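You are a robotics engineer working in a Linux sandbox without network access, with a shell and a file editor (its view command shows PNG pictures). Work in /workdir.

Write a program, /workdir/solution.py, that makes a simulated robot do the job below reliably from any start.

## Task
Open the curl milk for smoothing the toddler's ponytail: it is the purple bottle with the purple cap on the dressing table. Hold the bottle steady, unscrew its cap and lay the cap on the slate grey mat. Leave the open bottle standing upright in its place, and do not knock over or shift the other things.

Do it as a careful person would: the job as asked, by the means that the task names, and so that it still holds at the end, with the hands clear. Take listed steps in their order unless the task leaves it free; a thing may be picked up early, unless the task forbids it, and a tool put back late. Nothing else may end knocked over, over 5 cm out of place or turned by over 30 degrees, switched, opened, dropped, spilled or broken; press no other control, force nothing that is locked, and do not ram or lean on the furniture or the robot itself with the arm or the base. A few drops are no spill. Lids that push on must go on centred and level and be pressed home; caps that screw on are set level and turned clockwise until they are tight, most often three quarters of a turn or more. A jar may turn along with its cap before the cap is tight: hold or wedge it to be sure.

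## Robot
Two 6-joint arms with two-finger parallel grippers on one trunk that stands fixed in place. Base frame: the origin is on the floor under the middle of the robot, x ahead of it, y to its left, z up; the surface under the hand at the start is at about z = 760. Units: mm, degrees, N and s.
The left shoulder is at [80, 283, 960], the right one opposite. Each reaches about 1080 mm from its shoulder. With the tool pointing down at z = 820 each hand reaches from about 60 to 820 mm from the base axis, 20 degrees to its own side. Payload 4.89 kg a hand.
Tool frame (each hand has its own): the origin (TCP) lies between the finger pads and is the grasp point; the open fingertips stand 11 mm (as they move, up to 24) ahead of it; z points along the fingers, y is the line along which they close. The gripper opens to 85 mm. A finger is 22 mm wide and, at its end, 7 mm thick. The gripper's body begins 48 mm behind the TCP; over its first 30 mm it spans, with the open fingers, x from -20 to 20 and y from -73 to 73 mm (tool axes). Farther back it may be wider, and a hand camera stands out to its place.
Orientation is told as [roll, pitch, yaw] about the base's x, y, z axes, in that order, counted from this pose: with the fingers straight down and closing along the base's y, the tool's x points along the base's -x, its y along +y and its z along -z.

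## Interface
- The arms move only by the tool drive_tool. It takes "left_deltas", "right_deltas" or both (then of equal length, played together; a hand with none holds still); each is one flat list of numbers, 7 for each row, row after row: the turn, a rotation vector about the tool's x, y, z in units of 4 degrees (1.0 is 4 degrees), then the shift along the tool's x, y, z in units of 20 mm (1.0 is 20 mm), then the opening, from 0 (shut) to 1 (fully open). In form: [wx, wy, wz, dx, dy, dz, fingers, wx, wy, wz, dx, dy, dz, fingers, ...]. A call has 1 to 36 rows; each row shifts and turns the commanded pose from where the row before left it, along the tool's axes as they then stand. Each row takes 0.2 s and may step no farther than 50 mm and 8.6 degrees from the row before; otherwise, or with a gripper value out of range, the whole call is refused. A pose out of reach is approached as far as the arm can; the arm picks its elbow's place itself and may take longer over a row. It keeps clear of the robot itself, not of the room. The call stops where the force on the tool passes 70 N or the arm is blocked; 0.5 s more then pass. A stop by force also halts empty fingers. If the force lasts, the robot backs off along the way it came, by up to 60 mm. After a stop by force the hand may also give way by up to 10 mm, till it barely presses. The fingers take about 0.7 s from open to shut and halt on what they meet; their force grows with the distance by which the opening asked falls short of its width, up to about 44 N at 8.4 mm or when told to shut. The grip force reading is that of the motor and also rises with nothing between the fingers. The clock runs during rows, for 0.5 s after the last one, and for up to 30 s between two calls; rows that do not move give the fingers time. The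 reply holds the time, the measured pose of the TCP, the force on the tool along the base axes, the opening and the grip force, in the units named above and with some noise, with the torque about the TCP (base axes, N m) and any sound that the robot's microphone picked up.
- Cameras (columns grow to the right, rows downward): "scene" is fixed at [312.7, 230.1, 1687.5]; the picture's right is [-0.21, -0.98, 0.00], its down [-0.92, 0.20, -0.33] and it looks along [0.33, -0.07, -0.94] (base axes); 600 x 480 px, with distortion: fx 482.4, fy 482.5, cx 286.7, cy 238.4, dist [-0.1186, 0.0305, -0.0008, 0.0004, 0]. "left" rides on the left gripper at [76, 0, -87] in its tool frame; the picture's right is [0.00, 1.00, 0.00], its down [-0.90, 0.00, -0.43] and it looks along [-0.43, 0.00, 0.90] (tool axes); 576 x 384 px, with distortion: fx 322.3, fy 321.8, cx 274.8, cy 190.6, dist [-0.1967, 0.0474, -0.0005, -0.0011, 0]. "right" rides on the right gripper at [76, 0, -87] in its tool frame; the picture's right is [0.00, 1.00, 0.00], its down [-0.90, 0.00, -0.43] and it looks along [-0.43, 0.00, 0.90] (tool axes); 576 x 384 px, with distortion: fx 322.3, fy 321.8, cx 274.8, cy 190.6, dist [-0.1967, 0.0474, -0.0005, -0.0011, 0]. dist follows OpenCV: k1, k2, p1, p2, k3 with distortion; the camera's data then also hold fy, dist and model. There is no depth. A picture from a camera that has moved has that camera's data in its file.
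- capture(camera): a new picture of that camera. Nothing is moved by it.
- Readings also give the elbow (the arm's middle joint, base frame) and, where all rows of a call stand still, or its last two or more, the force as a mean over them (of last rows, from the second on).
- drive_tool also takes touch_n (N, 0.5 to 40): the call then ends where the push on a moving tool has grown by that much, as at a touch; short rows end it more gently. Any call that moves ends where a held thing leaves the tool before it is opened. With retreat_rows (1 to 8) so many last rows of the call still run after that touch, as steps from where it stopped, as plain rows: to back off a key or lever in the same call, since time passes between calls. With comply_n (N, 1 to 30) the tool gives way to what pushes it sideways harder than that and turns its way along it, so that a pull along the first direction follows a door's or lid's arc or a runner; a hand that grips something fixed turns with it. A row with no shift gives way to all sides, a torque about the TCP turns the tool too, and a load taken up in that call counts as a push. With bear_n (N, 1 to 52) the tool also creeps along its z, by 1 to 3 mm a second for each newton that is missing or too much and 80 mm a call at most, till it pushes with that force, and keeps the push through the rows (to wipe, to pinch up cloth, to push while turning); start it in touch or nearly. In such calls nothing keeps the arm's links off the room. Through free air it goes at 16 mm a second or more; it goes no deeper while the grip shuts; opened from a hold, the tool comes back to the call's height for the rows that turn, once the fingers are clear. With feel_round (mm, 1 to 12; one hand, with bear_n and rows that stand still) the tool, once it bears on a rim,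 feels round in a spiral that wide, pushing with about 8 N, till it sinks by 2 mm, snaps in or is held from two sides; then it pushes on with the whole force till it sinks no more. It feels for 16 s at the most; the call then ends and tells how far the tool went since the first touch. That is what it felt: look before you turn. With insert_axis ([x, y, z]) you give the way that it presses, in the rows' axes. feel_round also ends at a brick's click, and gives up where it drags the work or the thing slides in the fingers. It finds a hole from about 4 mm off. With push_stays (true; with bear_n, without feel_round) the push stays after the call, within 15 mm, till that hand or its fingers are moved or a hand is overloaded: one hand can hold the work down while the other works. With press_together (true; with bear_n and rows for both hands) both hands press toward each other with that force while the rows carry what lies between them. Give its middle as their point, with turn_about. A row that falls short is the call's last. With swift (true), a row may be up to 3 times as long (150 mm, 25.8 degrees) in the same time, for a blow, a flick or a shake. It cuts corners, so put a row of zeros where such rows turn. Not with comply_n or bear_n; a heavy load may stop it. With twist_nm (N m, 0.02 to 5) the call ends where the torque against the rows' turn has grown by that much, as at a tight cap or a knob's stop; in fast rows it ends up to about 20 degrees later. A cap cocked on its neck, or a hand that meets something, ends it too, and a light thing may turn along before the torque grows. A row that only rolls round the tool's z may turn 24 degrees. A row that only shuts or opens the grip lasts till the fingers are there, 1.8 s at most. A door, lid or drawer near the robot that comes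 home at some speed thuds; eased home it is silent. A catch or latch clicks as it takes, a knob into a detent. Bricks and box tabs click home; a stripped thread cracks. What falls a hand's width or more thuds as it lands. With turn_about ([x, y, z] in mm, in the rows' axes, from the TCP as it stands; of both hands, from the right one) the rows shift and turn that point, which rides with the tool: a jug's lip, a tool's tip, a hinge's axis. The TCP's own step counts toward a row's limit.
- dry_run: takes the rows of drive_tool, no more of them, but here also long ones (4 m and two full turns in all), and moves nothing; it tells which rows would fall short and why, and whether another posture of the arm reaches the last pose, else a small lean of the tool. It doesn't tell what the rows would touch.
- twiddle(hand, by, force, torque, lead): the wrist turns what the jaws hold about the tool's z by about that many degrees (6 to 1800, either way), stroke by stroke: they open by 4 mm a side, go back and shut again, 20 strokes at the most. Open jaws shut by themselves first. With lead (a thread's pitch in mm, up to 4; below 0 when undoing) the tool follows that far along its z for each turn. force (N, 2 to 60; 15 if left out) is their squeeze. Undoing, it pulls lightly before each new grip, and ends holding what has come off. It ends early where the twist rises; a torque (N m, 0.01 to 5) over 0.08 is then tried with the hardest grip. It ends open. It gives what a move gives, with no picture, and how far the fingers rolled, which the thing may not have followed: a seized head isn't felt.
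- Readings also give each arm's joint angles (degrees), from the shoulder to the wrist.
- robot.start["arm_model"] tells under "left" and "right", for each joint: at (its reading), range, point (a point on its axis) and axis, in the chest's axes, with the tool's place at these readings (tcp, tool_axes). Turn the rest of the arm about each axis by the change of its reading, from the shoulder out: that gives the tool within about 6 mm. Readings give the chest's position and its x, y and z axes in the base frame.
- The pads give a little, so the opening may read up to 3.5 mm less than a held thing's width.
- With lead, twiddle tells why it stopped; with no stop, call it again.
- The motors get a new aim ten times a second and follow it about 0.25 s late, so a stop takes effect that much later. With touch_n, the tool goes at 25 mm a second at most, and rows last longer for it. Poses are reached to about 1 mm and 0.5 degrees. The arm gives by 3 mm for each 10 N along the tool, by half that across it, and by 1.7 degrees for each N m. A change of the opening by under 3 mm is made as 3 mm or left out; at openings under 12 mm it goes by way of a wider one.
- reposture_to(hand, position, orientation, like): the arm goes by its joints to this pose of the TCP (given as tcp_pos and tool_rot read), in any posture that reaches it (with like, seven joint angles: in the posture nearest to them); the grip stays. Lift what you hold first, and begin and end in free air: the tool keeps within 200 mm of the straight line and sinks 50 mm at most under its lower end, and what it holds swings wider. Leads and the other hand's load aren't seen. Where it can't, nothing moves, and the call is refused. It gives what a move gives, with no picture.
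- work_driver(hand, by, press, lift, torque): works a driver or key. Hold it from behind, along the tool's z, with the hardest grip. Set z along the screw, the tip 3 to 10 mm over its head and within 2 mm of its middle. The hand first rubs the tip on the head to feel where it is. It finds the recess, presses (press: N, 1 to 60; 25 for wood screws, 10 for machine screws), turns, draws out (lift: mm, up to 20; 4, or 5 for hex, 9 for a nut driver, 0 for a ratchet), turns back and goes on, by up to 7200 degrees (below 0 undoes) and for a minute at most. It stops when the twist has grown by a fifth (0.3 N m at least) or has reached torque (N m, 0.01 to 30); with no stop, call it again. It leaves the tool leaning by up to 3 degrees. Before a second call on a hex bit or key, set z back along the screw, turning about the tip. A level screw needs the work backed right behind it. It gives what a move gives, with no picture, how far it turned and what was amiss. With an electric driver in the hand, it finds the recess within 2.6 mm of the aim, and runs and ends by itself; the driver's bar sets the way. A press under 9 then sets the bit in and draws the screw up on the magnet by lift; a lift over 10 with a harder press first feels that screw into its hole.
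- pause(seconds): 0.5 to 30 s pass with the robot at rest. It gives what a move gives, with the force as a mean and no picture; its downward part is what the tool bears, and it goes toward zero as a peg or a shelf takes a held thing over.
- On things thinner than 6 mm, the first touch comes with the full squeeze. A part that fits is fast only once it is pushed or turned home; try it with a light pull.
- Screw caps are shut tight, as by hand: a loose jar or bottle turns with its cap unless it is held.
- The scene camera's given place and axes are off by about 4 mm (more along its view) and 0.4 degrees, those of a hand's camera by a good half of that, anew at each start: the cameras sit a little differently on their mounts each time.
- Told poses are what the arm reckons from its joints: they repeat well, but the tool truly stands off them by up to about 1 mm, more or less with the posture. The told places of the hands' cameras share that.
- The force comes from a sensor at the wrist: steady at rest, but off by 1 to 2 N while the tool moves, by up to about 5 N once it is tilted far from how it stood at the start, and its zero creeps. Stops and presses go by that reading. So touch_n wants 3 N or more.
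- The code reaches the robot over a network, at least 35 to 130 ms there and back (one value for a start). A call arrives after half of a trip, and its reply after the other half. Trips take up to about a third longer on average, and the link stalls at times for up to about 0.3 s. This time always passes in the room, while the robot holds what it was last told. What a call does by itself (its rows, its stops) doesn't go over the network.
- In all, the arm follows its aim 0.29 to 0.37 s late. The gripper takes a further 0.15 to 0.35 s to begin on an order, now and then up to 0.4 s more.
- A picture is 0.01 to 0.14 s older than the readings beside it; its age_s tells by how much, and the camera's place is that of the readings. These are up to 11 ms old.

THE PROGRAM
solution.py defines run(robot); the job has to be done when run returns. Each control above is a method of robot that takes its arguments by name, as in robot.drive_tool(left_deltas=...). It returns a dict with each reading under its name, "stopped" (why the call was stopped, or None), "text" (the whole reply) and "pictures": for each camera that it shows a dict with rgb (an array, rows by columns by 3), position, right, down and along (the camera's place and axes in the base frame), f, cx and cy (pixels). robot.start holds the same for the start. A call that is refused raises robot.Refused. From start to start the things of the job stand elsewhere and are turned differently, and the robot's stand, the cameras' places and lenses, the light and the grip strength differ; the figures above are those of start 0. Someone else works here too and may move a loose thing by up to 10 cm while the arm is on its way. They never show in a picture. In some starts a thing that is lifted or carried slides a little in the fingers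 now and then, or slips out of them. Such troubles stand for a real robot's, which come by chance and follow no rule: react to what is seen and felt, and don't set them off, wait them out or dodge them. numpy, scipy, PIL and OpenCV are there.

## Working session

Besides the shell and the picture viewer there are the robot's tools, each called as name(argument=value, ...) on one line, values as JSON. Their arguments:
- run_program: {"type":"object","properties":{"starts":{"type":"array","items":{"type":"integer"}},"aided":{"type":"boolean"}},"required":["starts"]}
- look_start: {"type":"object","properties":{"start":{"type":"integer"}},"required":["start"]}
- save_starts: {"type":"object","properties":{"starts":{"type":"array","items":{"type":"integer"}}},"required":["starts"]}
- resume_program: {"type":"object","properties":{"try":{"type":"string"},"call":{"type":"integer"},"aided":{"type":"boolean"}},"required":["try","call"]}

Start 0 reads:
clock: 0.0
left_tcp_pos: [658.8, 371.6, 1077.3]
left_tool_rot: [0.1, 0.1, 0.0]
left_force: [0.0, 0.0, 0.0]
left_ft_torque: [0.0, 0.0, 0.0]
left_grip_width: 85.1
left_grip_force: 0.0
left_joint angles: [-8.2, 13.3, 0.0, 84.6, 97.8, 90.1, -8.2]
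left_elbow: [158.0, 427.0, 1374.1]
right_tcp_pos: [462.5, -104.4, 1167.9]
right_tool_rot: [0.0, 0.0, 0.0]
right_force: [0.0, 0.0, 0.0]
right_ft_torque: [0.0, 0.0, 0.0]
right_grip_width: 85.1
right_grip_force: 0.1
right_joint angles: [22.9, 0.3, 0.0, 86.0, 86.3, 90.0, 22.9]
right_elbow: [60.0, -413.2, 1384.6]
chest position: [-0.0, -0.1, 959.9]
chest axes: [[1.0, 0.0, 0.0], [0.0, 1.0, 0.0], [0.0, 0.0, 1.0]]
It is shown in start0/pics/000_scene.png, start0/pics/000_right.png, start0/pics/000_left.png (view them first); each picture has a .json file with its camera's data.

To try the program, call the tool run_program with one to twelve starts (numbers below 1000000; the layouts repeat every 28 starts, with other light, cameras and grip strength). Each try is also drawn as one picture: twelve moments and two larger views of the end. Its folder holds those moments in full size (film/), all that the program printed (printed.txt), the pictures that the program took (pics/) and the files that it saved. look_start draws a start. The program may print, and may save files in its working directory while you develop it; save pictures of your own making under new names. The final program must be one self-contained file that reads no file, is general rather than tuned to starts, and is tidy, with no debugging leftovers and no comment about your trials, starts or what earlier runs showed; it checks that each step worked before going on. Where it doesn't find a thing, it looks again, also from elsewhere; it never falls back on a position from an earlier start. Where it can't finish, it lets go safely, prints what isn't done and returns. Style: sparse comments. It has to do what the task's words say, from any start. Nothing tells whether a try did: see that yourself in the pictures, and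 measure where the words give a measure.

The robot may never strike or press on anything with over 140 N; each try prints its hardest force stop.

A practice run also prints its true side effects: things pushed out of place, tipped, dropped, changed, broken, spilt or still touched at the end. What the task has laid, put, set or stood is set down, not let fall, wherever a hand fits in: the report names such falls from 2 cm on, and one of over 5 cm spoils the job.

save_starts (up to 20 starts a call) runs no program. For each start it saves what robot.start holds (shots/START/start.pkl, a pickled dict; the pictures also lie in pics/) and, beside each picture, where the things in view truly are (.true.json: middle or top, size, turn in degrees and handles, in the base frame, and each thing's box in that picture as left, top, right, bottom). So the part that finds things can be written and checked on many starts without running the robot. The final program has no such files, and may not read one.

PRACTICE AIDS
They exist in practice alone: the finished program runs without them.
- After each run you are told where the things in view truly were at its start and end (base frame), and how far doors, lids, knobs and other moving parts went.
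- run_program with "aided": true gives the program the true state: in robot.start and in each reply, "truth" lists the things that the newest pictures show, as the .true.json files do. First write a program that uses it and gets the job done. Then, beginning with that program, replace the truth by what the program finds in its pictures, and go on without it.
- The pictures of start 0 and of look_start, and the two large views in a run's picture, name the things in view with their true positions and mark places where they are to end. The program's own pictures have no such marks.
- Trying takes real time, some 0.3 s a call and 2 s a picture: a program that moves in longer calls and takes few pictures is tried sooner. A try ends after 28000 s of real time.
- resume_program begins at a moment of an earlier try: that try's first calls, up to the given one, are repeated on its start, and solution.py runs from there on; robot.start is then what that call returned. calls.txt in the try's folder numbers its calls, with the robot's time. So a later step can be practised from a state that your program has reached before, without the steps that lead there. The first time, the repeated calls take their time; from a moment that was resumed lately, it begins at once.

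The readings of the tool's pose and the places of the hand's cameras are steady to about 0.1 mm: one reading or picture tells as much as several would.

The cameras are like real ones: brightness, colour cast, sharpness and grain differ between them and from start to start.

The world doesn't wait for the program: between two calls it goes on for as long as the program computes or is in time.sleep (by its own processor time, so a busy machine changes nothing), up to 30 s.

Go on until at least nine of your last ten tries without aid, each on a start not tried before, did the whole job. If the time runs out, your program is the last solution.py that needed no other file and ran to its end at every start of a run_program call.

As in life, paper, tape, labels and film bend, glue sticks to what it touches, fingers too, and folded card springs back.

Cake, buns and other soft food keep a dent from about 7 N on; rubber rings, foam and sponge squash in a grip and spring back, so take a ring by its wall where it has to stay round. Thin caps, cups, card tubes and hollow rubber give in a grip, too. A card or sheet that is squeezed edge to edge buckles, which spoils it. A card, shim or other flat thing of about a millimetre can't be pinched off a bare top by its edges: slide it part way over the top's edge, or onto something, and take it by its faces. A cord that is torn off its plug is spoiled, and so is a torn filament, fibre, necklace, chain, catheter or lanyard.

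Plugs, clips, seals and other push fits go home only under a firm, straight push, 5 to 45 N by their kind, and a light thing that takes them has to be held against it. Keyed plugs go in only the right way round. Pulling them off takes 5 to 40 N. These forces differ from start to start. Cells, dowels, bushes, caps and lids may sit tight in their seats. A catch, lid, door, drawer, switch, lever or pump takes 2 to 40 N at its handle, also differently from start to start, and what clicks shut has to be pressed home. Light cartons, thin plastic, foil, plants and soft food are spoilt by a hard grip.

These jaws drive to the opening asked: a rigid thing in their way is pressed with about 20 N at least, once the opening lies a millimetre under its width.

```bash
cd /workdir; ls -laR . | head -50; cat start0/pics/*.json
```

```text
.:
total 16
drwxr-xr-x  4 agent agent 4096 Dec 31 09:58 .
drwxr-xr-x 22 root  root  4096 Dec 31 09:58 ..
drwxr-xr-x  2 agent agent 4096 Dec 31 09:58 pics
drwxr-xr-x  3 agent agent 4096 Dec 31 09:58 start0

./pics:
total 8
drwxr-xr-x 2 agent agent 4096 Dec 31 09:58 .
drwxr-xr-x 4 agent agent 4096 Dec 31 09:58 ..

./start0:
total 12
drwxr-xr-x 3 agent agent 4096 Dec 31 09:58 .
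drwxr-xr-x 4 agent agent 4096 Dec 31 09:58 ..
drwxr-xr-x 2 agent agent 4096 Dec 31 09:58 pics

./start0/pics:
total 1096
drwxr-xr-x 2 agent agent   4096 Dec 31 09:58 .
drwxr-xr-x 3 agent agent   4096 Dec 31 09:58 ..
-rw-r--r-- 1 agent agent    272 Jan  1  1970 000_left.json
-rw-r--r-- 1 agent agent 290326 Jan  1  1970 000_left.png
-rw-r--r-- 1 agent agent    274 Jan  1  1970 000_right.json
-rw-r--r-- 1 agent agent 346589 Jan  1  1970 000_right.png
-rw-r--r-- 1 agent agent    275 Jan  1  1970 000_scene.json
-rw-r--r-- 1 agent agent 459989 Jan  1  1970 000_scene.png
{"position": [582.5, 370.6, 1163.1], "right": [0.0007, 1.0, 0.0019], "down": [0.9034, -0.0015, 0.4289], "along": [0.4289, 0.0013, -0.9034], "f": 322.3, "cx": 274.8, "cy": 190.6, "fy": 321.8, "dist": [-0.1967, 0.0474, -0.0005, -0.0011, 0], "model": "radial", "age_s": 0.04}{"position": [387.8, -104.2, 1254.3], "right": [0.0003, 1.0, 0.0008], "down": [0.9026, -0.0005, 0.4305], "along": [0.4305, 0.0005, -0.9026], "f": 322.3, "cx": 274.8, "cy": 190.6, "fy": 321.8, "dist": [-0.1967, 0.0474, -0.0005, -0.0011, 0], "model": "radial", "age_s": 0.036}{"position": [312.7, 230.1, 1687.5], "right": [-0.2075, -0.9782, 0.0], "down": [-0.9226, 0.1956, -0.3325], "along": [0.3253, -0.069, -0.9431], "f": 482.4, "cx": 286.7, "cy": 238.4, "fy": 482.5, "dist": [-0.1186, 0.0305, -0.0008, 0.0004, 0], "model": "radial", "age_s": 0.072}
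```

View /workdir/start0/pics/000_scene.png

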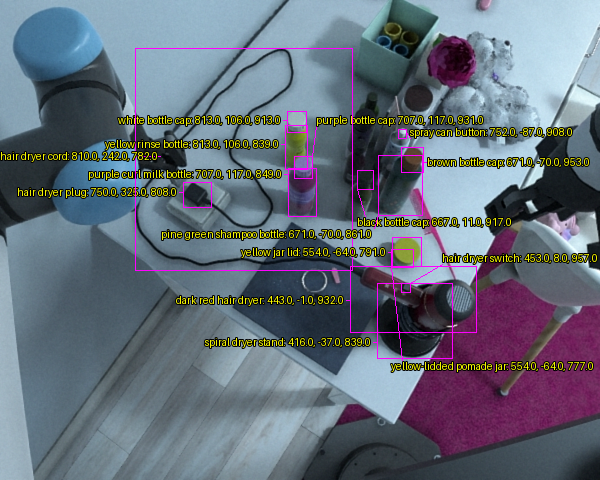

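View /workdir/start0/pics/000_right.png

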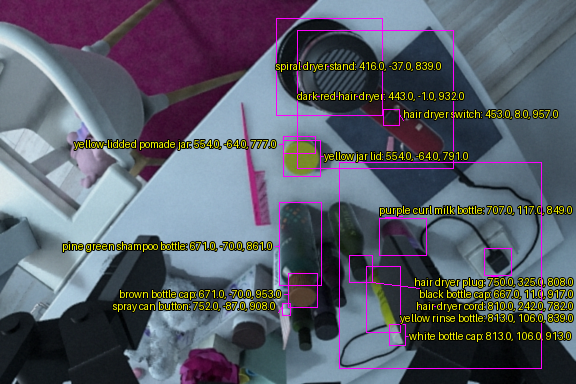

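View /workdir/start0/pics/000_left.png

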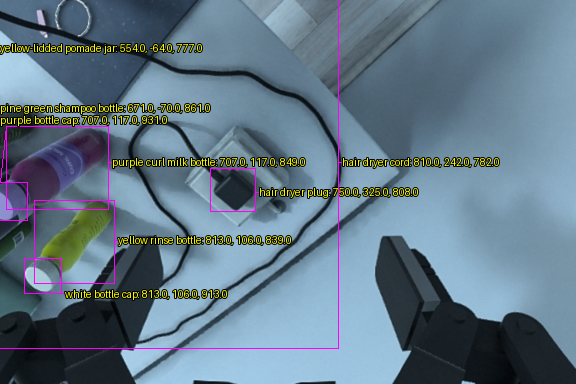

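save_starts(starts=[0,1,2,3,4,5,6,7,8,9,10,11,12,13,14,15,16,17,18,19])

```text
shots/0: start.pkl, pics/000_scene.true.json, pics/000_right.true.json, pics/000_left.true.json
shots/1: start.pkl, pics/000_scene.true.json, pics/000_right.true.json, pics/000_left.true.json
shots/2: start.pkl, pics/000_scene.true.json, pics/000_right.true.json, pics/000_left.true.json
shots/3: start.pkl, pics/000_scene.true.json, pics/000_right.true.json, pics/000_left.true.json
shots/4: start.pkl, pics/000_scene.true.json, pics/000_right.true.json, pics/000_left.true.json
shots/5: start.pkl, pics/000_scene.true.json, pics/000_right.true.json, pics/000_left.true.json
shots/6: start.pkl, pics/000_scene.true.json, pics/000_right.true.json, pics/000_left.true.json
shots/7: start.pkl, pics/000_scene.true.json, pics/000_right.true.json, pics/000_left.true.json
shots/8: start.pkl, pics/000_scene.true.json, pics/000_right.true.json, pics/000_left.true.json
shots/9: start.pkl, pics/000_scene.true.json, pics/000_right.true.json, pics/000_left.true.json
shots/10: start.pkl, pics/000_scene.true.json, pics/000_right.true.json, pics/000_left.true.json
shots/11: start.pkl, pics/000_scene.true.json, pics/000_right.true.json, pics/000_left.true.json
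shots/12: start.pkl, pics/000_scene.true.json, pics/000_right.true.json, pics/000_left.true.json
shots/13: start.pkl, pics/000_scene.true.json, pics/000_right.true.json, pics/000_left.true.json
shots/14: start.pkl, pics/000_scene.true.json, pics/000_right.true.json, pics/000_left.true.json
shots/15: start.pkl, pics/000_scene.true.json, pics/000_right.true.json, pics/000_left.true.json
shots/16: start.pkl, pics/000_scene.true.json, pics/000_right.true.json, pics/000_left.true.json
shots/17: start.pkl, pics/000_scene.true.json, pics/000_right.true.json, pics/000_left.true.json
shots/18: start.pkl, pics/000_scene.true.json, pics/000_right.true.json, pics/000_left.true.json
shots/19: start.pkl, pics/000_scene.true.json, pics/000_right.true.json, pics/000_left.true.json
```

```bash
cd /workdir; ls -R shots | head -40; cat shots/0/pics/*scene*.true.json; nproc; free -g; python3 -c "import cv2,scipy,numpy;print(cv2.__version__,scipy.__version__,numpy.__version__)"; pip list 2>/dev/null
```

```text
shots:
0
1
10
11
12
13
14
15
16
17
18
19
2
3
4
5
6
7
8
9

shots/0:
pics
start.pkl

shots/0/pics:
000_left.json
000_left.png
000_left.true.json
000_right.json
000_right.png
000_right.true.json
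000_scene.json
000_scene.png
000_scene.true.json

shots/1:
pics
start.pkl
{"time_s": 0.0, "things": [{"name": "purple curl milk bottle", "centre": [707.0, 117.0, 849.0], "size": [52.0, 52.0, 178.0], "yaw": -142.0, "tilt": 0, "foot_top_z": [760.0, 938.0], "box": [288, 168, 316, 216]}, {"name": "slate grey heat mat", "top": [474.0, 106.0, 765.0], "size": [180.0, 120.0], "yaw": -45.0}, {"name": "hair dryer switch", "centre": [453.0, 8.0, 957.0], "handles": [[453.0, 8.0, 958.0]], "moves": "slides", "axis": [0.56, 0.81, 0.15], "now": -0.0, "shut_open": [0.0, 24.0], "box": [401, 283, 410, 292]}, {"name": "dark red hair dryer", "centre": [443.0, -1.0, 932.0], "size": [170.0, 71.0, 155.0], "yaw": 55.0, "tilt": 9, "foot_top_z": [841.0, 1023.0], "box": [350, 266, 476, 332]}, {"name": "hair dryer plug", "centre": [750.0, 325.0, 808.0], "size": [36.0, 40.0, 43.0], "yaw": -45.0, "tilt": 0, "foot_top_z": [786.0, 829.0], "box": [183, 182, 211, 207]}, {"name": "purple bottle cap", "centre": [707.0, 117.0, 931.0], "size": [32.0, 32.0, 20.0], "yaw": -142.0, "tilt": 0, "foot_top_z": [921.0, 941.0], "box": [294, 156, 312, 178]}, {"name": "brown bottle cap", "centre": [671.0, -70.0, 953.0], "size": [34.0, 34.0, 26.0], "yaw": -15.0, "tilt": 0, "foot_top_z": [940.0, 966.0], "box": [401, 147, 423, 172]}, {"name": "black bottle cap", "centre": [667.0, 11.0, 917.0], "size": [24.0, 24.0, 28.0], "yaw": -80.0, "tilt": 0, "foot_top_z": [903.0, 931.0], "box": [357, 170, 373, 189]}, {"name": "white bottle cap", "centre": [813.0, 106.0, 913.0], "size": [36.0, 36.0, 16.0], "yaw": -45.0, "tilt": 0, "foot_top_z": [905.0, 921.0], "box": [287, 111, 306, 132]}, {"name": "hair dryer cord", "centre": [810.0, 242.0, 782.0], "corners": [[1019.0, 244.0, 763.0], [668.0, 426.0, 763.0], [501.0, 83.0, 950.0], [1118.0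, 67.0, 763.0]], "top_z": 953.0, "box": [135, 48, 352, 270]}, {"name": "spiral dryer stand", "centre": [416.0, -37.0, 839.0], "size": [130.0, 130.0, 157.0], "yaw": -45.0, "tilt": 0, "foot_top_z": [760.0, 917.0], "box": [377, 283, 452, 358]}, {"name": "pine green shampoo bottle", "centre": [671.0, -70.0, 861.0], "size": [53.0, 53.0, 203.0], "yaw": -15.0, "tilt": 0, "foot_top_z": [760.0, 963.0], "box": [378, 155, 422, 215]}, {"name": "yellow jar lid", "centre": [554.0, -64.0, 791.0], "size": [54.0, 54.0, 13.0], "yaw": -15.0, "tilt": 0, "foot_top_z": [785.0, 798.0], "box": [392, 237, 421, 266]}, {"name": "spray can button", "centre": [752.0, -87.0, 908.0], "handles": [[752.0, -87.0, 915.0]], "moves": "slides", "axis": [0.0, 0.0, -1.0], "now": -0.0, "shut_open": [0.0, 3.0], "box": [398, 129, 406, 138]}, {"name": "yellow rinse bottle", "centre": [813.0, 106.0, 839.0], "size": [42.0, 42.0, 158.0], "yaw": -45.0, "tilt": 0, "foot_top_z": [760.0, 918.0], "box": [285, 125, 307, 169]}, {"name": "yellow-lidded pomade jar", "centre": [554.0, -64.0, 777.0], "size": [52.0, 52.0, 34.0], "yaw": -15.0, "tilt": 0, "foot_top_z": [760.0, 794.0], "box": [391, 249, 413, 267]}]}2
               total        used        free      shared  buff/cache   available
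Mem:               3           0           3           0           0           3
Swap:              0           0           0
4.12.0 1.16.1 2.3.5
```

save_starts(starts=[20,21,22,23,24,25,26,27,28,29,30,31,32,33,34,35,36,37,38,39])

```text
shots/20: start.pkl, pics/000_scene.true.json, pics/000_right.true.json, pics/000_left.true.json
shots/21: start.pkl, pics/000_scene.true.json, pics/000_right.true.json, pics/000_left.true.json
shots/22: start.pkl, pics/000_scene.true.json, pics/000_right.true.json, pics/000_left.true.json
shots/23: start.pkl, pics/000_scene.true.json, pics/000_right.true.json, pics/000_left.true.json
shots/24: start.pkl, pics/000_scene.true.json, pics/000_right.true.json, pics/000_left.true.json
shots/25: start.pkl, pics/000_scene.true.json, pics/000_right.true.json, pics/000_left.true.json
shots/26: start.pkl, pics/000_scene.true.json, pics/000_right.true.json, pics/000_left.true.json
shots/27: start.pkl, pics/000_scene.true.json, pics/000_right.true.json, pics/000_left.true.json
shots/28: start.pkl, pics/000_scene.true.json, pics/000_right.true.json, pics/000_left.true.json
shots/29: start.pkl, pics/000_scene.true.json, pics/000_right.true.json, pics/000_left.true.json
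shots/30: start.pkl, pics/000_scene.true.json, pics/000_right.true.json, pics/000_left.true.json
shots/31: start.pkl, pics/000_scene.true.json, pics/000_right.true.json, pics/000_left.true.json
shots/32: start.pkl, pics/000_scene.true.json, pics/000_right.true.json, pics/000_left.true.json
shots/33: start.pkl, pics/000_scene.true.json, pics/000_right.true.json, pics/000_left.true.json
shots/34: start.pkl, pics/000_scene.true.json, pics/000_right.true.json, pics/000_left.true.json
shots/35: start.pkl, pics/000_scene.true.json, pics/000_right.true.json, pics/000_left.true.json
shots/36: start.pkl, pics/000_scene.true.json, pics/000_right.true.json, pics/000_left.true.json
shots/37: start.pkl, pics/000_scene.true.json, pics/000_right.true.json, pics/000_left.true.json
shots/38: start.pkl, pics/000_scene.true.json, pics/000_right.true.json, pics/000_left.true.json
shots/39: start.pkl, pics/000_scene.true.json, pics/000_right.true.json, pics/000_left.true.json
```

```bash
cd /workdir; cat > tools.py <<'E'
import pickle, json, numpy as np, cv2
from PIL import Image
def load(s):
    return pickle.load(open(f'/workdir/shots/{s}/start.pkl','rb'))
def truth(s):
    d={}
    for c in ['scene','left','right']:
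        try:
            for t in json.load(open(f'/workdir/shots/{s}/pics/000_{c}.true.json'))['things']: d.setdefault(t['name'],t)
        except FileNotFoundError: pass
    return d
def grid(ims,n,out):
    h=max(i.shape[0] for i in ims); w=max(i.shape[1] for i in ims)
    R=(len(ims)+n-1)//n
    G=np.zeros((R*h,n*w,3),np.uint8)
    for k,i in enumerate(ims):
        if i.ndim==2: i=np.dstack([i]*3)
        G[(k//n)*h:(k//n)*h+i.shape[0],(k%n)*w:(k%n)*w+i.shape[1]]=i
    Image.fromarray(G).save(out)
E
python3 -c "
from tools import *
d=load(0)
for k,v in d.items():
    if k=='pictures':
        for c,p in v.items(): print(c,{a:(b if a!='rgb' else b.shape) for a,b in p.items()})
    else: print(k,':',v)
for s in range(20):
    t=truth(s); d=load(s)
    print(s,d['left_tcp_pos'],d['right_tcp_pos'],d['chest position'])
    for n in t:
        if 'purple' in n or 'mat' in n: print('   ',{k:v for k,v in t[n].items() if k!='box'})
"
```

```text
stopped : None
text : clock: 0.0
left_tcp_pos: [658.8, 371.6, 1077.3]
left_tool_rot: [0.1, 0.1, 0.0]
left_force: [0.0, 0.0, 0.0]
left_ft_torque: [0.0, 0.0, 0.0]
left_grip_width: 85.1
left_grip_force: 0.0
left_joint angles: [-8.2, 13.3, 0.0, 84.6, 97.8, 90.1, -8.2]
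left_elbow: [158.0, 427.0, 1374.1]
right_tcp_pos: [462.5, -104.4, 1167.9]
right_tool_rot: [0.0, 0.0, 0.0]
right_force: [0.0, 0.0, 0.0]
right_ft_torque: [0.0, 0.0, 0.0]
right_grip_width: 85.1
right_grip_force: 0.1
right_joint angles: [22.9, 0.3, 0.0, 86.0, 86.3, 90.0, 22.9]
right_elbow: [60.0, -413.2, 1384.6]
chest position: [-0.0, -0.1, 959.9]
chest axes: [[1.0, 0.0, 0.0], [0.0, 1.0, 0.0], [0.0, 0.0, 1.0]]
clock : 0.0
left_tcp_pos : [658.8, 371.6, 1077.3]
left_tool_rot : [0.1, 0.1, 0.0]
left_force : [0.0, 0.0, 0.0]
left_ft_torque : [0.0, 0.0, 0.0]
left_grip_width : 85.1
left_grip_force : 0.0
left_joint angles : [-8.2, 13.3, 0.0, 84.6, 97.8, 90.1, -8.2]
left_elbow : [158.0, 427.0, 1374.1]
right_tcp_pos : [462.5, -104.4, 1167.9]
right_tool_rot : [0.0, 0.0, 0.0]
right_force : [0.0, 0.0, 0.0]
right_ft_torque : [0.0, 0.0, 0.0]
right_grip_width : 85.1
right_grip_force : 0.1
right_joint angles : [22.9, 0.3, 0.0, 86.0, 86.3, 90.0, 22.9]
right_elbow : [60.0, -413.2, 1384.6]
chest position : [-0.0, -0.1, 959.9]
chest axes : [[1.0, 0.0, 0.0], [0.0, 1.0, 0.0], [0.0, 0.0, 1.0]]
scene {'position': array([ 312.7,  230.1, 1687.5]), 'right': array([-0.2075, -0.9782,  0.    ]), 'down': array([-0.9226,  0.1956, -0.3325]), 'along': array([ 0.3253, -0.069 , -0.9431]), 'f': 482.4, 'cx': 286.7, 'cy': 238.4, 'fy': 482.5, 'dist': array([-0.1186,  0.0305, -0.0008,  0.0004,  0.    ]), 'model': 'radial', 'age_s': 0.072, 'rgb': (480, 600, 3)}
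right {'position': array([ 387.8, -104.2, 1254.3]), 'right': array([3.e-04, 1.e+00, 8.e-04]), 'down': array([ 9.026e-01, -5.000e-04,  4.305e-01]), 'along': array([ 4.305e-01,  5.000e-04, -9.026e-01]), 'f': 322.3, 'cx': 274.8, 'cy': 190.6, 'fy': 321.8, 'dist': array([-0.1967,  0.0474, -0.0005, -0.0011,  0.    ]), 'model': 'radial', 'age_s': 0.036, 'rgb': (384, 576, 3)}
left {'position': array([ 582.5,  370.6, 1163.1]), 'right': array([7.0e-04, 1.0e+00, 1.9e-03]), 'down': array([ 0.9034, -0.0015,  0.4289]), 'along': array([ 0.4289,  0.0013, -0.9034]), 'f': 322.3, 'cx': 274.8, 'cy': 190.6, 'fy': 321.8, 'dist': array([-0.1967,  0.0474, -0.0005, -0.0011,  0.    ]), 'model': 'radial', 'age_s': 0.04, 'rgb': (384, 576, 3)}
arm_model : {'left': {'at': [-8.22, 13.3, 0.0, 84.64, 97.84, 90.11, -8.25], 'range': [[-170.0, 170.0], [-95.0, 112.0], [0.0, 0.0], [2.0, 164.0], [-66.0, 273.0], [-170.0, 170.0], [-175.0, 175.0]], 'point': [[60.0, 420.0, 0.0], [79.7, 283.4, 0.0], [79.7, 283.4, 0.0], [157.8, 427.1, 413.6], [542.0, 482.6, 359.5], [560.2, 356.9, 359.5], [659.0, 371.3, 259.3]], 'axis': [[0.0, 0.0, -1.0], [-0.143, 0.9897, 0.0], [0.0, 0.0, 0.0], [-0.143, 0.9897, 0.0], [0.143, -0.9897, 0.0], [0.9897, 0.143, -0.0016], [0.0019, -0.0017, 1.0]], 'slides': [False, False, False, False, False, False, False], 'tcp': [658.7, 371.6, 117.3], 'tool_axes': [[-1.0, 0.0004, 0.0019], [0.0004, 1.0, 0.0017], [-0.0019, 0.0017, -1.0]]}, 'right': {'at': [22.91, 0.33, 0.0, 86.0, 86.32, 89.98, 22.9], 'range': [[-170.0, 170.0], [-95.0, 112.0], [0.0, 0.0], [2.0, 164.0], [-66.0, 273.0], [-170.0, 170.0], [-175.0, 175.0]], 'point': [[60.0, -420.0, 0.0], [6.3, -292.9, 0.0], [6.3, -292.9, 0.0], [59.5, -412.6, 425.0], [419.9, -260.3, 450.1], [370.4, -143.3, 450.1], [462.5, -104.4, 350.1]], 'axis': [[0.0, 0.0, 1.0],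 [-0.3893, 0.9211, 0.0], [0.0, 0.0, 0.0], [-0.3893, 0.9211, 0.0], [0.3893, -0.9211, 0.0], [-0.9211, -0.3893, 0.0002], [-0.0003, 0.0003, -1.0]], 'slides': [False, False, False, False, False, False, False], 'tcp': [462.5, -104.3, 208.0], 'tool_axes': [[-1.0, -0.0002, 0.0003], [-0.0002, 1.0, 0.0003], [-0.0003, 0.0003, -1.0]]}}
0 [658.8, 371.6, 1077.3] [462.5, -104.4, 1167.9] [-0.0, -0.1, 959.9]
    {'name': 'purple curl milk bottle', 'centre': [707.0, 117.0, 849.0], 'size': [52.0, 52.0, 178.0], 'yaw': -142.0, 'tilt': 0, 'foot_top_z': [760.0, 938.0]}
    {'name': 'slate grey heat mat', 'top': [474.0, 106.0, 765.0], 'size': [180.0, 120.0], 'yaw': -45.0}
    {'name': 'purple bottle cap', 'centre': [707.0, 117.0, 931.0], 'size': [32.0, 32.0, 20.0], 'yaw': -142.0, 'tilt': 0, 'foot_top_z': [921.0, 941.0]}
1 [469.3, 306.3, 1113.2] [553.9, -87.1, 1091.0] [0.1, 0.0, 960.0]
    {'name': 'purple curl milk bottle', 'centre': [710.0, 132.0, 849.0], 'size': [52.0, 52.0, 178.0], 'yaw': 67.0, 'tilt': 0, 'foot_top_z': [760.0, 938.0]}
    {'name': 'slate grey heat mat', 'top': [474.0, 106.0, 765.0], 'size': [180.0, 120.0], 'yaw': -45.0}
    {'name': 'purple bottle cap', 'centre': [710.0, 132.0, 931.0], 'size': [32.0, 32.0, 20.0], 'yaw': 67.0, 'tilt': 0, 'foot_top_z': [921.0, 941.0]}
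2 [529.2, 182.9, 1069.3] [540.9, -378.3, 1101.6] [-0.2, 0.1, 960.3]
    {'name': 'purple curl milk bottle', 'centre': [651.0, -179.0, 849.0], 'size': [52.0, 52.0, 178.0], 'yaw': 57.0, 'tilt': 0, 'foot_top_z': [760.0, 938.0]}
    {'name': 'slate grey heat mat', 'top': [474.0, 106.0, 765.0], 'size': [180.0, 120.0], 'yaw': -45.0}
    {'name': 'purple bottle cap', 'centre': [651.0, -179.0, 931.0], 'size': [32.0, 32.0, 20.0], 'yaw': 57.0, 'tilt': 0, 'foot_top_z': [921.0, 941.0]}
3 [552.2, 96.7, 1097.9] [604.8, -331.7, 1099.6] [-0.1, 0.0, 960.1]
    {'name': 'purple curl milk bottle', 'centre': [637.0, -166.0, 849.0], 'size': [52.0, 52.0, 178.0], 'yaw': 102.0, 'tilt': 0, 'foot_top_z': [760.0, 938.0]}
    {'name': 'slate grey heat mat', 'top': [474.0, 106.0, 765.0], 'size': [180.0, 120.0], 'yaw': -45.0}
    {'name': 'purple bottle cap', 'centre': [637.0, -166.0, 931.0], 'size': [32.0, 32.0, 20.0], 'yaw': 102.0, 'tilt': 0, 'foot_top_z': [921.0, 941.0]}
4 [510.0, 232.6, 1103.8] [543.1, -138.8, 1155.7] [-0.1, 0.1, 960.0]
    {'name': 'purple curl milk bottle', 'centre': [732.0, 78.0, 849.0], 'size': [52.0, 52.0, 178.0], 'yaw': 120.0, 'tilt': 0, 'foot_top_z': [760.0, 938.0]}
    {'name': 'slate grey heat mat', 'top': [474.0, 106.0, 765.0], 'size': [180.0, 120.0], 'yaw': -45.0}
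    {'name': 'purple bottle cap', 'centre': [732.0, 78.0, 931.0], 'size': [32.0, 32.0, 20.0], 'yaw': 120.0, 'tilt': 0, 'foot_top_z': [921.0, 941.0]}
5 [471.8, 52.9, 1131.1] [606.1, -341.8, 1106.4] [0.2, 0.1, 960.0]
    {'name': 'purple curl milk bottle', 'centre': [576.0, -194.0, 849.0], 'size': [52.0, 52.0, 178.0], 'yaw': -70.0, 'tilt': 0, 'foot_top_z': [760.0, 938.0]}
    {'name': 'slate grey heat mat', 'top': [474.0, 106.0, 765.0], 'size': [180.0, 120.0], 'yaw': -45.0}
    {'name': 'purple bottle cap', 'centre': [576.0, -194.0, 931.0], 'size': [32.0, 32.0, 20.0], 'yaw': -70.0, 'tilt': 0, 'foot_top_z': [921.0, 941.0]}
6 [545.3, 130.9, 1096.7] [525.8, -321.5, 1107.6] [0.2, 0.0, 960.1]
    {'name': 'purple curl milk bottle', 'centre': [706.0, -184.0, 849.0], 'size': [52.0, 52.0, 178.0], 'yaw': 120.0, 'tilt': 0, 'foot_top_z': [760.0, 938.0]}
    {'name': 'slate grey heat mat', 'top': [474.0, 106.0, 765.0], 'size': [180.0, 120.0], 'yaw': -45.0}
    {'name': 'purple bottle cap', 'centre': [706.0, -184.0, 931.0], 'size': [32.0, 32.0, 20.0], 'yaw': 120.0, 'tilt': 0, 'foot_top_z': [921.0, 941.0]}
7 [521.8, 374.6, 1161.7] [547.8, -119.5, 1103.6] [0.1, -0.1, 960.0]
    {'name': 'purple curl milk bottle', 'centre': [745.0, 162.0, 849.0], 'size': [52.0, 52.0, 178.0], 'yaw': -29.0, 'tilt': 0, 'foot_top_z': [760.0, 938.0]}
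    {'name': 'slate grey heat mat', 'top': [509.0, 141.0, 765.0], 'size': [180.0, 120.0], 'yaw': -45.0}
8 [637.6, 425.1, 1080.4] [457.7, -123.2, 1176.2] [0.2, -0.1, 960.2]
    {'name': 'purple curl milk bottle', 'centre': [716.0, 91.0, 849.0], 'size': [52.0, 52.0, 178.0], 'yaw': -174.0, 'tilt': 0, 'foot_top_z': [760.0, 938.0]}
    {'name': 'slate grey heat mat', 'top': [474.0, 106.0, 765.0], 'size': [180.0, 120.0], 'yaw': -45.0}
    {'name': 'purple bottle cap', 'centre': [716.0, 91.0, 931.0], 'size': [32.0, 32.0, 20.0], 'yaw': -174.0, 'tilt': 0, 'foot_top_z': [921.0, 941.0]}
9 [570.4, 261.0, 1105.0] [598.5, -195.5, 1091.8] [-0.2, -0.0, 959.8]
    {'name': 'purple curl milk bottle', 'centre': [747.0, 93.0, 849.0], 'size': [52.0, 52.0, 178.0], 'yaw': -131.0, 'tilt': 0, 'foot_top_z': [760.0, 938.0]}
    {'name': 'slate grey heat mat', 'top': [509.0, 71.0, 765.0], 'size': [180.0, 120.0], 'yaw': -45.0}
    {'name': 'purple bottle cap', 'centre': [747.0, 93.0, 931.0], 'size': [32.0, 32.0, 20.0], 'yaw': -131.0, 'tilt': 0, 'foot_top_z': [921.0, 941.0]}
10 [618.7, 314.7, 1153.8] [529.0, -185.7, 1128.4] [-0.1, 0.1, 960.0]
    {'name': 'purple curl milk bottle', 'centre': [715.0, 105.0, 849.0], 'size': [52.0, 52.0, 178.0], 'yaw': 124.0, 'tilt': 0, 'foot_top_z': [760.0, 938.0]}
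    {'name': 'slate grey heat mat', 'top': [474.0, 106.0, 765.0], 'size': [180.0, 120.0], 'yaw': -45.0}
    {'name': 'purple bottle cap', 'centre': [715.0, 105.0, 931.0], 'size': [32.0, 32.0, 20.0], 'yaw': 124.0, 'tilt': 0, 'foot_top_z': [921.0, 941.0]}
11 [573.8, 160.7, 1076.9] [541.5, -355.9, 1122.0] [-0.0, -0.2, 960.0]
    {'name': 'purple curl milk bottle', 'centre': [686.0, -143.0, 849.0], 'size': [52.0, 52.0, 178.0], 'yaw': -55.0, 'tilt': 0, 'foot_top_z': [760.0, 938.0]}
    {'name': 'slate grey heat mat', 'top': [509.0, 142.0, 765.0], 'size': [180.0, 120.0], 'yaw': -45.0}
    {'name': 'purple bottle cap', 'centre': [686.0, -143.0, 931.0], 'size': [32.0, 32.0, 20.0], 'yaw': -55.0, 'tilt': 0, 'foot_top_z': [921.0, 941.0]}
12 [620.1, 493.2, 1155.7] [548.8, -115.8, 1075.9] [-0.1, -0.0, 960.0]
    {'name': 'purple curl milk bottle', 'centre': [735.0, 147.0, 849.0], 'size': [52.0, 52.0, 178.0], 'yaw': -34.0, 'tilt': 0, 'foot_top_z': [760.0, 938.0]}
    {'name': 'slate grey heat mat', 'top': [474.0, 106.0, 765.0], 'size': [180.0, 120.0], 'yaw': -45.0}
13 [617.1, 227.1, 1115.6] [476.6, -294.8, 1129.7] [-0.3, -0.2, 959.9]
    {'name': 'purple curl milk bottle', 'centre': [718.0, -151.0, 849.0], 'size': [52.0, 52.0, 178.0], 'yaw': 131.0, 'tilt': 0, 'foot_top_z': [760.0, 938.0]}
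    {'name': 'slate grey heat mat', 'top': [509.0, 142.0, 765.0], 'size': [180.0, 120.0], 'yaw': -45.0}
    {'name': 'purple bottle cap', 'centre': [718.0, -151.0, 931.0], 'size': [32.0, 32.0, 20.0], 'yaw': 131.0, 'tilt': 0, 'foot_top_z': [921.0, 941.0]}
14 [465.3, 91.6, 1153.2] [476.3, -364.2, 1123.7] [-0.0, 0.1, 960.1]
    {'name': 'purple curl milk bottle', 'centre': [607.0, -194.0, 849.0], 'size': [52.0, 52.0, 178.0], 'yaw': 162.0, 'tilt': 0, 'foot_top_z': [760.0, 938.0]}
    {'name': 'slate grey heat mat', 'top': [474.0, 106.0, 765.0], 'size': [180.0, 120.0], 'yaw': -45.0}
    {'name': 'purple bottle cap', 'centre': [607.0, -194.0, 931.0], 'size': [32.0, 32.0, 20.0], 'yaw': 162.0, 'tilt': 0, 'foot_top_z': [921.0, 941.0]}
15 [639.4, 353.7, 1118.7] [461.9, -108.9, 1168.0] [0.1, -0.1, 960.0]
    {'name': 'purple curl milk bottle', 'centre': [706.0, 132.0, 849.0], 'size': [52.0, 52.0, 178.0], 'yaw': 17.0, 'tilt': 0, 'foot_top_z': [760.0, 938.0]}
    {'name': 'slate grey heat mat', 'top': [474.0, 106.0, 765.0], 'size': [180.0, 120.0], 'yaw': -45.0}
    {'name': 'purple bottle cap', 'centre': [706.0, 132.0, 931.0], 'size': [32.0, 32.0, 20.0], 'yaw': 17.0, 'tilt': 0, 'foot_top_z': [921.0, 941.0]}
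16 [533.2, 173.7, 1107.0] [513.4, -224.6, 1125.1] [-0.0, -0.2, 960.1]
    {'name': 'purple curl milk bottle', 'centre': [683.0, -153.0, 849.0], 'size': [52.0, 52.0, 178.0], 'yaw': 62.0, 'tilt': 0, 'foot_top_z': [760.0, 938.0]}
    {'name': 'slate grey heat mat', 'top': [509.0, 141.0, 765.0], 'size': [180.0, 120.0], 'yaw': -45.0}
    {'name': 'purple bottle cap', 'centre': [683.0, -153.0, 931.0], 'size': [32.0, 32.0, 20.0], 'yaw': 62.0, 'tilt': 0, 'foot_top_z': [921.0, 941.0]}
17 [544.9, 131.8, 1112.2] [599.5, -269.9, 1126.7] [0.0, 0.2, 960.1]
    {'name': 'purple curl milk bottle', 'centre': [763.0, -131.0, 849.0], 'size': [52.0, 52.0, 178.0], 'yaw': -148.0, 'tilt': 0, 'foot_top_z': [760.0, 938.0]}
    {'name': 'slate grey heat mat', 'top': [509.0, 142.0, 765.0], 'size': [180.0, 120.0], 'yaw': -45.0}
    {'name': 'purple bottle cap', 'centre': [763.0, -131.0, 931.0], 'size': [32.0, 32.0, 20.0], 'yaw': -148.0, 'tilt': 0, 'foot_top_z': [921.0, 941.0]}
18 [555.5, 375.5, 1086.4] [551.0, -102.0, 1076.7] [0.2, -0.1, 960.2]
    {'name': 'purple curl milk bottle', 'centre': [727.0, 84.0, 849.0], 'size': [52.0, 52.0, 178.0], 'yaw': -48.0, 'tilt': 0, 'foot_top_z': [760.0, 938.0]}
    {'name': 'slate grey heat mat', 'top': [474.0, 106.0, 765.0], 'size': [180.0, 120.0], 'yaw': -45.0}
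    {'name': 'purple bottle cap', 'centre': [727.0, 84.0, 931.0], 'size': [32.0, 32.0, 20.0], 'yaw': -48.0, 'tilt': 0, 'foot_top_z': [921.0, 941.0]}
19 [465.8, 88.4, 1177.8] [548.7, -387.9, 1142.0] [0.0, 0.1, 960.0]
    {'name': 'purple curl milk bottle', 'centre': [581.0, -170.0, 849.0], 'size': [52.0, 52.0, 178.0], 'yaw': -162.0, 'tilt': 0, 'foot_top_z': [760.0, 938.0]}
    {'name': 'slate grey heat mat', 'top': [474.0, 106.0, 765.0], 'size': [180.0, 120.0], 'yaw': -45.0}
    {'name': 'purple bottle cap', 'centre': [581.0, -170.0, 931.0], 'size': [32.0, 32.0, 20.0], 'yaw': -162.0, 'tilt': 0, 'foot_top_z': [921.0, 941.0]}
```

```bash
cd /workdir; python3 -c "
from tools import *
for g in range(5):
    ims=[]
    for s in range(g*6,min(g*6+6,28)):
        im=load(s)['pictures']['scene']['rgb'].copy()
        cv2.putText(im,str(s),(10,30),0,1,(255,255,0),2)
        ims.append(im)
    grid(ims,3,f'pics/g{g}.png')
"
```

```text
(no output)
```

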